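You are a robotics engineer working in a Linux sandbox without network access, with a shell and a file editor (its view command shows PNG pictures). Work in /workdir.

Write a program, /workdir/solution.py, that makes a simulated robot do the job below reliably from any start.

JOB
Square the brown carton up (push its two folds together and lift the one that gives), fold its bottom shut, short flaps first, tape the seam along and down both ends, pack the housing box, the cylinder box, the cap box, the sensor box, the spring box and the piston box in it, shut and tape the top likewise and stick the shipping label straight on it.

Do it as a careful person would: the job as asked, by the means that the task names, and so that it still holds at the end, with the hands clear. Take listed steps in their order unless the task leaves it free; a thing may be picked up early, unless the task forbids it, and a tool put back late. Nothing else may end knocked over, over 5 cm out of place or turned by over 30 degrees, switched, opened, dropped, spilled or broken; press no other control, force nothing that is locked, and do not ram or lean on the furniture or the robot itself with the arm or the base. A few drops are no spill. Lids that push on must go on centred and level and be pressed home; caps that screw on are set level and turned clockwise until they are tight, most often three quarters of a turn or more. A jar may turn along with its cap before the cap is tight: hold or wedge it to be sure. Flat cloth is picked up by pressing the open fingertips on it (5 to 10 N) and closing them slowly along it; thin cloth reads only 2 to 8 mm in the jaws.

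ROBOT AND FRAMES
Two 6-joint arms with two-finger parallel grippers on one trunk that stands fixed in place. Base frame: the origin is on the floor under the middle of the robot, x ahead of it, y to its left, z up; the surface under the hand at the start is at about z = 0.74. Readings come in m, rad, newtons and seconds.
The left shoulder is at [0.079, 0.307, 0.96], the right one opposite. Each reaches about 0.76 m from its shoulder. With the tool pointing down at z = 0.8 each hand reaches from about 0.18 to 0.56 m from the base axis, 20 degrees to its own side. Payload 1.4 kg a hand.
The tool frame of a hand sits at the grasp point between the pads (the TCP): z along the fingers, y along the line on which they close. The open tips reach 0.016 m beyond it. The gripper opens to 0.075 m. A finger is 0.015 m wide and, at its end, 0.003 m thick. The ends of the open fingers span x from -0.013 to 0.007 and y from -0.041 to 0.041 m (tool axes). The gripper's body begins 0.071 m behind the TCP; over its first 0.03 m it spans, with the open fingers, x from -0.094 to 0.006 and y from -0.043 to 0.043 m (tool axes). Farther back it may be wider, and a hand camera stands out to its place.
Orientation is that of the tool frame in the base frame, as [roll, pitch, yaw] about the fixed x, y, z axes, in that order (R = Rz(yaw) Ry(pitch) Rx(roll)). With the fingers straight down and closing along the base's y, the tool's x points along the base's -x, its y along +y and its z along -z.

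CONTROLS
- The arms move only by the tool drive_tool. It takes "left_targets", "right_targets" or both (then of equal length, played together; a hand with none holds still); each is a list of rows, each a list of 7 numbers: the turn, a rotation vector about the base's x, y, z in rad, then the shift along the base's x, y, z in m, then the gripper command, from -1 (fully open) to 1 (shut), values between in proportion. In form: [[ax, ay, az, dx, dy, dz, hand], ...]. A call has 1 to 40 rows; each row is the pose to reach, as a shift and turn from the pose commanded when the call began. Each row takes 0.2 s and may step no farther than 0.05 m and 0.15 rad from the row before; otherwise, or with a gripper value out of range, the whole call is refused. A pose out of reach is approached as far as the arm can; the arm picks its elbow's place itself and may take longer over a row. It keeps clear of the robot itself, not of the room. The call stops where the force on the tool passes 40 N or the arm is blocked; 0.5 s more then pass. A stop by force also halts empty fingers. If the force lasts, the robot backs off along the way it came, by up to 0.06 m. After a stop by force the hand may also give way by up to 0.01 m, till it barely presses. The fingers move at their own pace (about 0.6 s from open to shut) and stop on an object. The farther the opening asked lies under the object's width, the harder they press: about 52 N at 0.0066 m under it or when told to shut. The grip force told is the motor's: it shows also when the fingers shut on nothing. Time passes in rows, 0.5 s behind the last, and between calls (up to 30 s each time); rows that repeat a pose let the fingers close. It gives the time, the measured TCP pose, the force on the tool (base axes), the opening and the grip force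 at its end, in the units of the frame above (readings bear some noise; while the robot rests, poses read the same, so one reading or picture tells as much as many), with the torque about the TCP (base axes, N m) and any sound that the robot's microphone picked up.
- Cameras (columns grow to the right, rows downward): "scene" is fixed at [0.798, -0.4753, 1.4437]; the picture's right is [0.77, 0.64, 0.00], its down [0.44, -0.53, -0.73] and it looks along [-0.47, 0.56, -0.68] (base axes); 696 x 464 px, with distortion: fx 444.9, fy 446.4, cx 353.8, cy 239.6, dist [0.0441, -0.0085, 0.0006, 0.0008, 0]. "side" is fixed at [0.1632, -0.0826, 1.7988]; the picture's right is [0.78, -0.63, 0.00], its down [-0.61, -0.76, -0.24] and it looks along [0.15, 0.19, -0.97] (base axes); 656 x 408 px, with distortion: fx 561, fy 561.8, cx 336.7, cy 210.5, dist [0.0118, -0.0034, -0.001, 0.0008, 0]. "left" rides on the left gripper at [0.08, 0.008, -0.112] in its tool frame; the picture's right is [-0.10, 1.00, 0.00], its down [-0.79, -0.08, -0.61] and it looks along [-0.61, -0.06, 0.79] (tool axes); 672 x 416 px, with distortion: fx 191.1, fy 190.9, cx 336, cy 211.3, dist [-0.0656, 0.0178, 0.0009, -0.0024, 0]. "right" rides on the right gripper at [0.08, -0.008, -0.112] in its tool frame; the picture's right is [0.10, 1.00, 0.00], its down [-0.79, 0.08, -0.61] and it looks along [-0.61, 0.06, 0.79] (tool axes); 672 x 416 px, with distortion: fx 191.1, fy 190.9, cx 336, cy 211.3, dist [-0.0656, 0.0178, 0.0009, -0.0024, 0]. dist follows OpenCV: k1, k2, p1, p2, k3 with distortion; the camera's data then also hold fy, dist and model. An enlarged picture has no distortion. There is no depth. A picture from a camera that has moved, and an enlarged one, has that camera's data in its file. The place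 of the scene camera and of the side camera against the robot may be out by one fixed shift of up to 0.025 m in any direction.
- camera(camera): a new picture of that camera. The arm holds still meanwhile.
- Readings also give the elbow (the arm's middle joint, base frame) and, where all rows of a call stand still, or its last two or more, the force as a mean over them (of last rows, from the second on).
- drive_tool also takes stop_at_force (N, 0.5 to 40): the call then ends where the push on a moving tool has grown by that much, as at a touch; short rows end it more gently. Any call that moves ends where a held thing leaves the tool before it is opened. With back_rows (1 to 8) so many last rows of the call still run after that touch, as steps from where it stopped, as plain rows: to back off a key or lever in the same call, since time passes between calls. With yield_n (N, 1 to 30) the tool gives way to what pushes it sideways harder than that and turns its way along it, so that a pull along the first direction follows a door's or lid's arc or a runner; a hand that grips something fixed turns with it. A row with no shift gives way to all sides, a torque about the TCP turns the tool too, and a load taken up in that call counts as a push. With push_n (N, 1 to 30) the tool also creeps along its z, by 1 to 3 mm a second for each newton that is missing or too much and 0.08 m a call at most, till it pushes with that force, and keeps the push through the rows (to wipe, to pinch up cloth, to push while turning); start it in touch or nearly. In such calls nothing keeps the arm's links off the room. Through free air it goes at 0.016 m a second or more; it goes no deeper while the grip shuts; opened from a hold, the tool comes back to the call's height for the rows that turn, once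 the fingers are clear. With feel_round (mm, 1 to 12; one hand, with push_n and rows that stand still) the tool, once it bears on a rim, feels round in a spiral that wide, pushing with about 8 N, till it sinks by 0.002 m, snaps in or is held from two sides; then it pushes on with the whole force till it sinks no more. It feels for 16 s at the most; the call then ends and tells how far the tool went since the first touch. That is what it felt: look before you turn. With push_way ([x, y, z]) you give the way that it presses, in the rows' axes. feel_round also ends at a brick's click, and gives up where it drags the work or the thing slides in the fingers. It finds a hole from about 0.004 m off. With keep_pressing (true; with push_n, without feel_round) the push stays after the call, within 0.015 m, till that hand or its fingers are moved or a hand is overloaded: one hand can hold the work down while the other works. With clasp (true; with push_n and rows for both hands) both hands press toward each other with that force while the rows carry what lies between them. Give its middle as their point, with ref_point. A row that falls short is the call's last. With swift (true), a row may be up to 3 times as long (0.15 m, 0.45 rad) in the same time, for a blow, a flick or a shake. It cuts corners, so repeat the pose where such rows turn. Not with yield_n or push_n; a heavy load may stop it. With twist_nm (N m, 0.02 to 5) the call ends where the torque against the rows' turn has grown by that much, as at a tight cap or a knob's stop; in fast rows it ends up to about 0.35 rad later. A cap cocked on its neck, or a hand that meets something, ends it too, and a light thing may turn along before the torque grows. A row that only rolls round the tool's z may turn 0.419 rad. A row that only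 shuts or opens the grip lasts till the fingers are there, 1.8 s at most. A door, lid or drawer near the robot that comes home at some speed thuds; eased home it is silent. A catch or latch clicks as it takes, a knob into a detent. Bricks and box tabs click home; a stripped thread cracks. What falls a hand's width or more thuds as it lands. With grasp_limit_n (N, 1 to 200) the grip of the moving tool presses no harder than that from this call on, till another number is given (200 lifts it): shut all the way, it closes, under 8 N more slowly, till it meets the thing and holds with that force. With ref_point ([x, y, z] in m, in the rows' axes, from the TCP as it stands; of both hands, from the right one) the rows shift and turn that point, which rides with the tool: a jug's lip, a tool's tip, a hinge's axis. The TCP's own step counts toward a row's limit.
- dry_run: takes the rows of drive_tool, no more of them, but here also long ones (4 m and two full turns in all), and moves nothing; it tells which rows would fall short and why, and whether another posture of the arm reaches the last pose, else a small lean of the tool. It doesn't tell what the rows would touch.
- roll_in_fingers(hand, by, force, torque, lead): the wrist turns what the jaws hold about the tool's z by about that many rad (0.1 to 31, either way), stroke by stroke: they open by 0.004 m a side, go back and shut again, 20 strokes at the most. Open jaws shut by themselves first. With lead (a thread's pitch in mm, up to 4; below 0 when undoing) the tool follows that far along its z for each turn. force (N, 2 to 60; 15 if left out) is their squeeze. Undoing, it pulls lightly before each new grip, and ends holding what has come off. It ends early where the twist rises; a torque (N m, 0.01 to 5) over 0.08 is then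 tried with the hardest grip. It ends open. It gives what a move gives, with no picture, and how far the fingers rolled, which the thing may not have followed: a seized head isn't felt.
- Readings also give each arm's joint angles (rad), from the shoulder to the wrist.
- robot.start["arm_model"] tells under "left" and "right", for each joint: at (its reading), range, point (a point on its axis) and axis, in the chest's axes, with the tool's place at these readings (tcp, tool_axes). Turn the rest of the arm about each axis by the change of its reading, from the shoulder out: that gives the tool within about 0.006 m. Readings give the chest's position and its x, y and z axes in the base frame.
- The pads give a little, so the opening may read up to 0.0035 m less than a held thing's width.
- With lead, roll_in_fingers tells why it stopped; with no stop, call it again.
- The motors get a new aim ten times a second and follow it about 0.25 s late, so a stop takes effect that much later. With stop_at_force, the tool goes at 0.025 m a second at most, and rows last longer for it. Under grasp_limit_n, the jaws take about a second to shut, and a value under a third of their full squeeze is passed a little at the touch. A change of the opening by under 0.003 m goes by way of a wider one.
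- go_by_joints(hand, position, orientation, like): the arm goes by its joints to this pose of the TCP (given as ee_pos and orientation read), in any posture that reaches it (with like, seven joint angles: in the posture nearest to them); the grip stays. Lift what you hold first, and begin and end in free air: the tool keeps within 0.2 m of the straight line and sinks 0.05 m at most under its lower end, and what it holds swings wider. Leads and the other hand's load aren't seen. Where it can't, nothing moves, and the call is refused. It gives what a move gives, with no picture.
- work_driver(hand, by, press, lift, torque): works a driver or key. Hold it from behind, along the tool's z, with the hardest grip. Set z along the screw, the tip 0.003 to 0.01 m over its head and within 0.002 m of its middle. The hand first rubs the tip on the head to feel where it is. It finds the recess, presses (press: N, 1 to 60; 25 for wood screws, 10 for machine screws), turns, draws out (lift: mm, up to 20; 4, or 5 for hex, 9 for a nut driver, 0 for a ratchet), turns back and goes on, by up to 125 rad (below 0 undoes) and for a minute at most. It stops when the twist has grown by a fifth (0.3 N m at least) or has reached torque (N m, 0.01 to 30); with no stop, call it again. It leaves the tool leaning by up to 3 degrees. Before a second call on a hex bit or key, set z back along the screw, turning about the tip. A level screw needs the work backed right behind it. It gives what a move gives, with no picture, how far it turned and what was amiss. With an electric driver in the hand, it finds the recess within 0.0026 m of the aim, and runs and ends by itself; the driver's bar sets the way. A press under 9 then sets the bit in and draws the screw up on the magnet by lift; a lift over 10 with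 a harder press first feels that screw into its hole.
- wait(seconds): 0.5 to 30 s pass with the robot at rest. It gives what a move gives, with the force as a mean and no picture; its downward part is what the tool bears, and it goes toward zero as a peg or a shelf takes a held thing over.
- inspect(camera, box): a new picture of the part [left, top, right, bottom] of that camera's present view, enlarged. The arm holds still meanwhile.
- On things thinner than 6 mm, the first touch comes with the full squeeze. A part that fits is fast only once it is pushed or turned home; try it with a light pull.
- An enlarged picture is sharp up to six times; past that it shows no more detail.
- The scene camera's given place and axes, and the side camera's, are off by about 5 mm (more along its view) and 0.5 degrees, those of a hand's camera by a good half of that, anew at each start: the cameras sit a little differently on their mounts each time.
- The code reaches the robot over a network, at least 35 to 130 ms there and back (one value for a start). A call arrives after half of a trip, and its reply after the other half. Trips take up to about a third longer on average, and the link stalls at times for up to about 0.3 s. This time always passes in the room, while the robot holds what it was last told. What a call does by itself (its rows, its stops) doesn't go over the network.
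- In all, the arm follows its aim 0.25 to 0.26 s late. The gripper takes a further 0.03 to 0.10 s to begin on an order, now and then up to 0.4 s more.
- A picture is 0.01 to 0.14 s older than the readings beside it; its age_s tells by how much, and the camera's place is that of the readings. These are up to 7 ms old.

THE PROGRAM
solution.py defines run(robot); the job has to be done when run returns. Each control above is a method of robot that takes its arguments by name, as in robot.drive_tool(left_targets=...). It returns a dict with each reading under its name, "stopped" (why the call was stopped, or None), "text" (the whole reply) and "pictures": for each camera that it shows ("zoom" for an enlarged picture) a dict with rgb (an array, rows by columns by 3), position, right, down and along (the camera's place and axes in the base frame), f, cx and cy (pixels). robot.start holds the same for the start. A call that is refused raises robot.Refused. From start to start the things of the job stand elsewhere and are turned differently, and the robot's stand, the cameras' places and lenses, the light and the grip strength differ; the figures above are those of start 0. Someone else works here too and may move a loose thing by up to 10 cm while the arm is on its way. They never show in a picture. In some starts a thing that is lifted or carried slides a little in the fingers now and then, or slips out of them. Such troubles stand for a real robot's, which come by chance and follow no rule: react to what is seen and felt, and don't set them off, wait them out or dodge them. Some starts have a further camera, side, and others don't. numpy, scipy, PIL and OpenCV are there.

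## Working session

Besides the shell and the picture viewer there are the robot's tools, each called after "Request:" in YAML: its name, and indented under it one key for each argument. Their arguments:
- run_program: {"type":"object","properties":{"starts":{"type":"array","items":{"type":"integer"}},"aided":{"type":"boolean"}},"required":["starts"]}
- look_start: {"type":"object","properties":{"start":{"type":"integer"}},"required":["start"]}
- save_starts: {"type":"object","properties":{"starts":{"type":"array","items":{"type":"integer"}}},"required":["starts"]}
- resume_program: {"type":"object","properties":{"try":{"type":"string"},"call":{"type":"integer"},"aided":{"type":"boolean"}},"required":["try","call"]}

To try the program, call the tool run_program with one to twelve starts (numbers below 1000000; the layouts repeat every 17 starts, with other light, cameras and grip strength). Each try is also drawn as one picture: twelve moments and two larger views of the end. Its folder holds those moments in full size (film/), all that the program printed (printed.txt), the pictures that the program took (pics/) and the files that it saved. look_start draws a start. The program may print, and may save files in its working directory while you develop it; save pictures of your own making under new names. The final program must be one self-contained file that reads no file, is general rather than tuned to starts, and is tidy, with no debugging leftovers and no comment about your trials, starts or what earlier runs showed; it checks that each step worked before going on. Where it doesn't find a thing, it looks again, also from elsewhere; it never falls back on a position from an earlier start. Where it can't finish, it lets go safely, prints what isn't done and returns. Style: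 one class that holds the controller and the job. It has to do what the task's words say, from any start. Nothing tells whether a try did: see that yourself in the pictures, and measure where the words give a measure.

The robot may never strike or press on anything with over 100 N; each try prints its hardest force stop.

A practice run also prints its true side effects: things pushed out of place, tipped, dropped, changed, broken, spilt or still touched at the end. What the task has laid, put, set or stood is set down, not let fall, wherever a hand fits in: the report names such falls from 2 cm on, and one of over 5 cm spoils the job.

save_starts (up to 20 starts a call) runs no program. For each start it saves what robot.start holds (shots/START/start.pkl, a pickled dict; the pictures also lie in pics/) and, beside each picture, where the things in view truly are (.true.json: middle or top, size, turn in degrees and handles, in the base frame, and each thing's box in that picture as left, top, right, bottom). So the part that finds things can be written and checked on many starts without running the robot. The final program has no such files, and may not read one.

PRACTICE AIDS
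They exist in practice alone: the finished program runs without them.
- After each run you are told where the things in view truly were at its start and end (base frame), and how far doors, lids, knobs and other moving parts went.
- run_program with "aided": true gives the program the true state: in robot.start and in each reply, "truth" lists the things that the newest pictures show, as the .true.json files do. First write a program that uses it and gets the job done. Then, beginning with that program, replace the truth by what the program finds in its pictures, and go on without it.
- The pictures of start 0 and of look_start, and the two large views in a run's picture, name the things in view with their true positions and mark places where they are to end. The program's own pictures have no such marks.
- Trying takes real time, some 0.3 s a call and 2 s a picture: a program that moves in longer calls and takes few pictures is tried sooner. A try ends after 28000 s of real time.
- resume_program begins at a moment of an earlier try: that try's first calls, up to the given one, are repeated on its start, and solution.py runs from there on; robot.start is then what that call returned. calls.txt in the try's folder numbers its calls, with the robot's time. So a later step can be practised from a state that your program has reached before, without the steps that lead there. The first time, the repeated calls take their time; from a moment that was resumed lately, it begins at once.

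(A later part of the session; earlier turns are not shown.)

```bash
cd /workdir; tail -c +29001 src/e_moves.py; cat /tmp/whole2.py; cat tools/res.sh; cat dev.py
```

```text
import sys; sys.path.insert(0,'/workdir')
import dev
from dev import *
def run(robot):
    d=Dev(robot); d.stop=STOP; d.maxfail=7
    m=int(re.search(r'start(\d+)',os.getcwd()+' '+os.path.realpath('.')).group(1))
    if m in NOSIDE: d.cameras.pop('side',0); d.errors.pop('side',0); d.log('no side')
    if m in FINE:
        dev.LEG=FINE[m]
        def move(s,*steps):
            if 'bottom' in s.done: dev.LEG=.055
            fine=traceback.extract_stack()[-2].name=='tape' and len(steps)>3 and 'bottom' in s.done
            if fine: s.chunk=1 if len(steps)==5 else 2; s.after=s.roller
            try: Packer.move(s,*steps)
            finally:
                if fine: s.chunk=40; s.after=None
        Dev.move=move
    if m in SPLAY:
        def splay(s):
            s.retries=5*('bottom' in s.done or m==SPLAY[0]); Packer.splay(s)
        Dev.splay=splay
    d.work()
# res.sh RUN STATE STOP [maxfail] [chunk]
(cat /tmp/res.py; echo "STATE='$1/state_$2.pkl'; STOP='$3'; MAXF=${4:-0}; CHUNK=${5:-40}") > /workdir/solution.py; grep "=== $2 " /workdir/runs/$1/log.txt
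"""dev wrapper: builds job from src/, logs calls, compares with truth, saves state for resume"""
import sys,os,glob,pickle,json,time,traceback,copy
os.environ.setdefault('OMP_NUM_THREADS','1'); os.environ.setdefault('OPENBLAS_NUM_THREADS','1')
SRC=''.join(open(_f).read() for _f in sorted(glob.glob(os.environ.get('SRCDIR','/workdir/src')+'/*.py'))); open('job.py','w').write(SRC); exec(compile(SRC,os.path.abspath('job.py'),'exec'))
def f3(v,n=3): return ('['+' '.join(f'{x:.{n}f}' for x in v)+']').replace('-0 ','0 ').replace('-0]','0]')
Load.__new__.__defaults__=(None,200)
def qn(r): return getattr(r.steps,'__qualname__','gun')
def restore(s,res):
    s.lost_at=ZERO; s.raised=0.; s.retries=0; s.unsure=set(); s.done={'survey'}; s.outcomes=(); s.fetched=None; s.__dict__.update(pickle.load(open(res,'rb'))); s.__dict__.setdefault('gun_place',s.places.get('gun'))
    s.aims={h:a if a.load.centre is not None else a._replace(load=NO_LOAD) for h,a in s.aims.items()}
class Dev(Packer):
    def __init__(s,robot,res=None):
        s.fh=open('log.txt','w'); s.rec=open('rec.pkl','wb'); s.n=0; s.truth={}; s.seen={}; s.t0=time.time(); s.npic=0
        if res:
            restore(s,res); s.robot=robot
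        else:
            super().__init__(robot); s.note('start',{},robot.start)
    def log(s,*a): print(*a,file=s.fh,flush=True)
    def keep(s,tag):
        pickle.dump({k:v for k,v in s.__dict__.items() if k not in('robot','fh','rec','t0','npic','V','chunk','after','roller','stop','maxfail','nfail')},open(f'state_{tag}.pkl','wb'))
        s.log(f'=== {tag} call {s.n} t={s.readings["time_s"]:.0f} real={time.time()-s.t0:.0f} cpu={time.process_time():.0f}')
    def note(s,control,a,r):
        pickle.dump((s.n,control,a,{**r,'pictures':{k:{**p,'rgb':cv2.imencode('.png',p['rgb'])[1]} for k,p in (r.get('pictures') or {}).items() if control in('start','camera','inspect')}}),s.rec); s.rec.flush()
        o=[]
        if control not in('camera','inspect'): s.fresh=set()
        for t in r.get('truth') or []:
            k=t['name']; s.truth[k]=t; s.fresh.add(k)
            if 'now' in t:
                a=''.join(w[0] if w!='back' else 'k' for w in k.split()[2:]); b=t['now']
                if a not in('kw','rw') and abs(s.seen.get(a,0)-b)>1.5: o.append(f'{a}={b:.0f}'); s.seen[a]=b
            elif 'centre' in t and 'hose' not in k:
                a=k.split()[-1] if 'box' not in k else k.split()[0]; b=np.r_[np.array(t['centre'])*1e3,t['yaw'],t['tilt']]
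                if k in s.seen and np.abs(s.seen[k]-b).max()>2.5: o.append(a+f3(b,0)); s.seen[k]=b
                s.seen.setdefault(k,b)
        if any(x.startswith('carton') for x in o): o=[x for x in o if not x.startswith(tuple(BOXES))]
        return ' '.join(o)
    def call(s,control,**a):
        r=super().call(control,**a); s.n+=1; s.extra=s.note(control,a,r)
        ex=[l[:160] for l in r['text'].split('\n') if l and not l.startswith(('stops so far','left_','right_','chest','time_s','left joints allow','right joints allow','taken','hardest press','head pan'))]
        if ex and control=='drive_tool': s.extra+=' !! '+' | '.join(ex)
        if control!='drive_tool' and s.extra: s.log(f'#{s.n}',s.extra)
        return r
    chunk=40
    def drive(s,steps):
        n=len(next(iter(steps.values()))); k=40 if any(f.name=='travel' for f in traceback.extract_stack()) else s.chunk if s.n<getattr(s,'chunk_till',1e9) else 40
        for i in range(0,n,k): s.drive1({h:P[i:i+k] for h,P in steps.items()})
    after=None
    def drive1(s,steps):
        try: super().drive(steps)
        finally:
            fr=[f for f in traceback.extract_stack() if f.filename.endswith('job.py') and f.name not in('move','travel','drive','settle')] or traceback.extract_stack()[-3:-2]
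            o=f'#{s.n} {fr[-1].name[:7]}'
            for h,P in steps.items():
                p,R=s.true_pose(h); a=P[-1]; F=np.array(s.readings[h+'_force']); e=(p+R@a.at-a.pos-a.rot@a.at)*1e3
                o+=f' {h[0].upper()}'+(f'e{f3(e,0)}' if abs(e).max()>3 else '')+(f'F{f3(F,0)}' if abs(F).max()>4 else '')
                if s.readings[h+'_grip_force']>3 and s.opening(h)>.0002: o+=f" op{s.opening(h)*1e3:.1f}"
            if s.after==s.roller: s.roller(' '.join(re.findall('heard: (.*)',s.extra)))
            elif not(fr[-1].name in('survey','park','approach') and not s.extra):
                s.log(o,s.extra)
                if s.after: s.after()
    def fit_carton(s,views,carton,widely):
        c,sh=super().fit_carton(views,carton,widely); o=f'   fit{len(views)}{"W"*widely} {sh:.2f} {f3(c.site*[1e3,1e3,1],0)} c{c.corner:.0f} {f3(c.upper,0)}'
        t=s.true_carton()
        if t: o+=' err'+f3(np.r_[(c.centre()-t[0]-s.gauge)*1e3,wrap(c.site[2]-t[1],180)],0)
        if sh>.45: s.log(o)
        s.npic+=1; cv2.imwrite(f'fit{s.n}_{s.npic}.jpg',np.hstack([crop(v,c.parts(),c.centre(),.24,360) for v in views])); return c,sh
    def true_carton(s):
        W={k:s.truth['brown carton'+k] for k in('',' back wall',' left wall',' right wall') if 'brown carton'+k in s.fresh}
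        for a,b in(('',' back wall'),(' left wall',' right wall')):
            if a in W and b in W: p,q=np.array(W[a]['centre']),np.array(W[b]['centre']); return (p+q)/2,(azimuth(q-p) if a else W[a]['yaw'])
    def plan(s,recipes,site,*a,**k):
        t=time.time(); p=super().plan(recipes,site,*a,**k)
        if (p.margin<.006 or k.get('roaming')) and 'spy' not in qn(recipes[0]) and not any(f.name=='handy_place' for f in traceback.extract_stack()): s.log(f'   plan {" ".join(qn(r)[:7] for r in recipes)} m{p.margin*1e3:.0f}',f3(p.site*[1e3,1e3,1],0) if k.get('roaming') else '',f'{time.time()-t:.0f}s')
        return p
    def stages(s,*names):
        for n in names:
            try: getattr(s,n.split('-')[0])(*n.split('-')[1:]) if isinstance(n,str) else n()
            except Exception as e:
                s.log('FAIL',n,repr(e) if isinstance(e,RuntimeError) else repr(e)+' '.join(f'{f.name}:{f.lineno}' for f in traceback.extract_tb(e.__traceback__))); s.keep('fail'); s.carton and s.watch(s.carton.centre(),.25); return False
            if n=='survey': s.compare()
            s.keep(n if isinstance(n,str) else n.__name__)
        return True
    gauge=np.zeros(3); nstage=0; stop=None
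    def attempt(s,action):
        n='-'.join([action.func.__name__,*action.args]) if isinstance(action,partial) else action.__name__
        if n==s.stop: raise SystemExit
        def act():
            try: action()
            except Exception as e:
                s.log('FAIL',n,repr(e)[:200],' '.join(f'{f.name}:{f.lineno}' for f in traceback.extract_tb(e.__traceback__)[1:5 if isinstance(e,RuntimeError) else 20])); s.nfail=getattr(s,'nfail',0)+1; s.keep(f'fail{s.n}')
                if s.nfail>s.maxfail: s.carton and s.watch(s.carton.centre(),.25); raise SystemExit
                raise
        ok=super().attempt(act)
        if ok and n=='survey': s.compare()
        if ok: s.keep(n+(str(s.n) if n=='recover' or os.path.exists(f'state_{n}.pkl') else ''))
        return ok
    maxfail=3
    def work(s):
        if type(s).__name__=='Dev': sys.stdout=open(os.devnull,'w')
        try: super().work(); s.log('END',[w for w,_ in s.undone()][:1])
        except SystemExit: s.log('STOPPED')
        if s.carton and type(s).__name__=='Dev': cv2.imwrite('end.png',np.hstack([crop(v,None,s.carton.centre(),.17,320) for v in s.watch(s.carton.centre(),.2)]))
    def tape_profile(s,views):
        p=super().tape_profile(views); s.log('   tape',f3(p[[0,1,2,3,8,13,18,23,24,25,26]]*100,0),f'min{np.nanmin(p)*100:.0f}'); cv2.imwrite(f'tape{s.n}.png',unroll(s,views)); return p
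    def true_grasp(s,hand,parts,grasp):
        g=super().true_grasp(hand,parts,grasp); s.log('   grasp',f3((g[0]-grasp[0])*1e3,0),f3(np.degrees(to_rotvec(g[1]@grasp[1].T)),0)); return g
    def fingertip(s,h):
        p=super().fingertip(h)
        if traceback.extract_stack()[-2].name=='square_up': s.log(f'   touch {h} {(p[2]-TABLE)*1e3:.1f}')
        return p
    def gun_grasp(s): s.grasp=super().gun_grasp(); return s.grasp
    def roller(s,x=''):
        a=s.aims['right']; p,R=s.true_pose('right'); g=getattr(s,'grasp',GUN_GRASP); G=R@g[1].T; C=turn(Z,-s.carton.site[2]); top=s.carton.centre()+FACE*Z
        o=f"#{s.n} {x} tilt{np.degrees(np.arctan2(-G[2,0],(C@G)[0,0])):.0f} ax{f3(np.degrees(C@G[:,2])[::2],0)} aim{f3(C@(a.pos+a.rot@a.at-top)*1e3,0)} is{f3(C@(p+R@a.at-top)*1e3,0)}"
        if 'red tape gun' in s.fresh: o+=' true-est'+f3(C@(s.truth['red tape gun']['centre']+s.gauge-p+G@g[0])*1e3,0)
        s.log(o)
    def compare(s):
        t=s.truth.get('brown carton back wall')
        if t: s.gauge=np.r_[(s.places['carton']+.075*heading(s.places['carton'][2])-t['centre'])[:2],0]
        o=''
        for n,p in s.places.items():
            t=s.truth.get({'carton':'brown carton','gun':'red tape gun','label':'shipping label','board':'order board'}.get(n,n+' box'))
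            if t:
                c=np.array(t['centre'])+(.075*heading(t['yaw']) if n=='carton' else 0)
                o+=f' {n[:3]}'+f3(np.r_[(p[:2]-c[:2])*1e3,wrap(p[2]-t['yaw']-(90 if n=='label' else 0),360 if n in('gun','label') else 180)],0)
        s.log('err',o)
def paint(v,parts,dim=True):
    im=np.ascontiguousarray((v['rgb']*((.7+.3*v['free'][...,None]) if dim else 1))[...,::-1].astype(np.uint8))
    if parts:
        o=outline(v,parts)
        for p,i in zip(o.pixel,o.inner): cv2.circle(im,tuple(np.round(p).astype(int).tolist()),1,(255,0,255) if i else (0,0,255),-1)
    return im
def records(run):
    f=open(run+'/rec.pkl','rb')
    while True:
        try: n,c,a,r=pickle.load(f)
        except EOFError: return
        for p in r['pictures'].values(): p['rgb']=cv2.imdecode(p['rgb'],1)
        yield n,c,a,r
class Replay:
    Refused=ValueError
    def __init__(s,run): s.it=records(run); s.start=next(s.it)[3]
    def __getattr__(s,k):
        def f(**a):
            n,c,_,r=next(s.it); assert c==k,(n,c,k); return r
        return f
def crop(v,parts,p,r,size=260):
    c=project(v,p)[0]; k=size/2/(r*v['focal'][0]/max(.05,(p-v['pose'][0])@v['pose'][1][:,2]))
    im=cv2.warpAffine(np.ascontiguousarray((v['rgb']*(.8+.2*v['free'][...,None]))[...,::-1]),np.array([[k,0,size/2-k*c[0]],[0,k,size/2-k*c[1]]]),(size,size),flags=cv2.INTER_CUBIC).clip(0,255).astype(np.uint8)
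    if parts:
        o=outline(v,parts)
        for q,i in zip((o.pixel-c)*k+size/2,o.inner): cv2.circle(im,tuple(np.round(q).astype(int).tolist()),1,(255,255,0) if i else (255,0,255),-1)
    return im
def roll(d,x,z,tilt,along=0,up=0,y=-.003,**how):
    a=holding(GUN_LOAD,d.grasp,vec(x,y,d.carton.centre()[2]+FACE+z),turn(Y,tilt)@turn(X,90),ROLLER,vec(along,0,up))
    d.move(*at_site(d.carton.site,[Step(right=a,**{'pace':.006,**how})]))
def shot(d,p,r,cams=('scene','side'),size=300):
    p=d.carton.centre()+turn(Z,d.carton.site[2])@vec(*p)
    vs=[v for v in d.watch(p,r) if v['camera'] in cams]+[d.look(h) for h in HANDS if h in cams]
    d.V=getattr(d,'V',[])+[np.vstack([(255*(crop(v,None,p,r,size)/255)**.75).astype(np.uint8) for v in vs])]; cv2.imwrite('/workdir/v/a.png',np.hstack(d.V))
def unroll(d,views,c=None):
    """the seam's band, unrolled: left wall, top, right wall; best view of each"""
    c=c or d.carton; o=[]; R=turn(Z,c.site[2]); top=c.centre()+FACE*Z
    vv=np.arange(.06,-.06,-.001)[:,None,None]*Y
    for n,P in((-X,-END*X+np.arange(-.09,0,.001)[:,None]*Z),(Z,np.arange(-END,END,.001)[:,None]*X),(X,END*X-np.arange(0,.09,.001)[:,None]*Z)):
        Q=top+(P+vv)@R.T; m=Q.mean((0,1))
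        v=max(views,key=lambda v:sample(v['free'],project(v,Q)).mean()**3*min(v['focal'][0],900)*((v['pose'][0]-m)@R@n)/np.linalg.norm(v['pose'][0]-m)**2)
        im=sample(v['rgb'],project(v,Q)); im=(im*150/np.median(im[...,0])).clip(0,255); im[:4,::10]=255; o+=[im,0*im[:,:2]]
    return np.hstack(o)[...,::-1].astype(np.uint8)
def tips(d):
    def f(x=''):
        C=turn(Z,-d.carton.site[2]); o=f'#{d.n}'; O=vec(*d.carton.site[:2],TABLE)
        for h in HANDS:
            a=d.aims[h]; p,R=d.true_pose(h); o+=f' {h[0].upper()}{f3(C@(p+R@a.at-O)*1e3,0)}z{(a.pos+a.rot@a.at-O)[2]*1e3:.0f} F{f3((C@d.readings[h+"_force"])[::2],0)}'
        t=d.truth['brown carton']; w=[d.truth['brown carton '+k+' wall']['now'] for k in('left','right') if 'brown carton '+k+' wall' in d.fresh]
        d.log(o,f"c{f3(C@(t['centre']+d.gauge-O)*1e3,0)} y{wrap(t['yaw']-d.carton.site[2]):.0f} t{t['tilt']:.0f} w{f3(w[:1],1)}")
    d.roller=d.after=f
def walls(d):
    def f(x=''):
        T=d.truth; o=f'#{d.n}'
        c={k:np.array(T['brown carton'+k]['centre'])+d.gauge for k in('',' back wall',' left wall',' right wall')}
        up=unit(c[' back wall']-c['']); u=unit(c[' right wall']-c[' left wall']); ax=unit(cross(up,u)); n=cross(ax,up)
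        for h in HANDS:
            a=d.aims[h]; p,R=d.true_pose(h); q=p+R@a.at-c[f' {h} wall']
            o+=f' {h[0].upper()}{f3(np.array([q@n,q@ax,q@up])*1e3,0)} F{f3(turn(Z,-d.carton.site[2])@d.readings[h+"_force"],0)}'
        d.log(o,f"z{(c[''][2]+c[' back wall'][2])/2*1e3:.0f} t{np.degrees(np.arcsin(-ax[2])):.0f} c{np.degrees(np.arccos(up@u)):.0f}",sum('brown carton'+k in d.fresh for k in c))
    d.roller=d.after=f
def _span(s):
    v=Packer.span(s); C=turn(Z,-s.carton.site[2]); O=vec(*s.carton.site[:2],TABLE)
    s.log(f'   span{v*1e3:.0f}',*[f3(C@(p+R@CORNER-O)*1e3,1) for p,R in map(s.true_pose,HANDS)]); return v
Dev.span=_span
def true_roller(T):
    """roller centre relative to the true top centre of the carton, and the gun's true tilt"""
    g=T['red tape gun']; c=np.array(g['centre']); h=np.array(g['handles'][0])-c
    f,b=(np.array(T['brown carton'+k]['centre']) for k in('',' back wall')); psi=wrap(T['brown carton']['yaw']+50,180)-50; C=turn(Z,-psi); h=C@h
    tilt=np.degrees(np.arctan2(h[2],-h[0]))+HANDLE_OFF
    return C@(c-(f+b)/2)-FACE*Z+turn(Y,tilt)@turn(X,90)@ROLLER,tilt
HANDLE_OFF=10.5
```

```bash
cd /workdir; (cat /tmp/whole2.py; echo "STOP=None; NOSIDE=(200,203); FINE={}; SPLAY=()") > solution.py; df -h /workdir | tail -1
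```

```text
/dev/vda        252G   18G   64G  22% /
```

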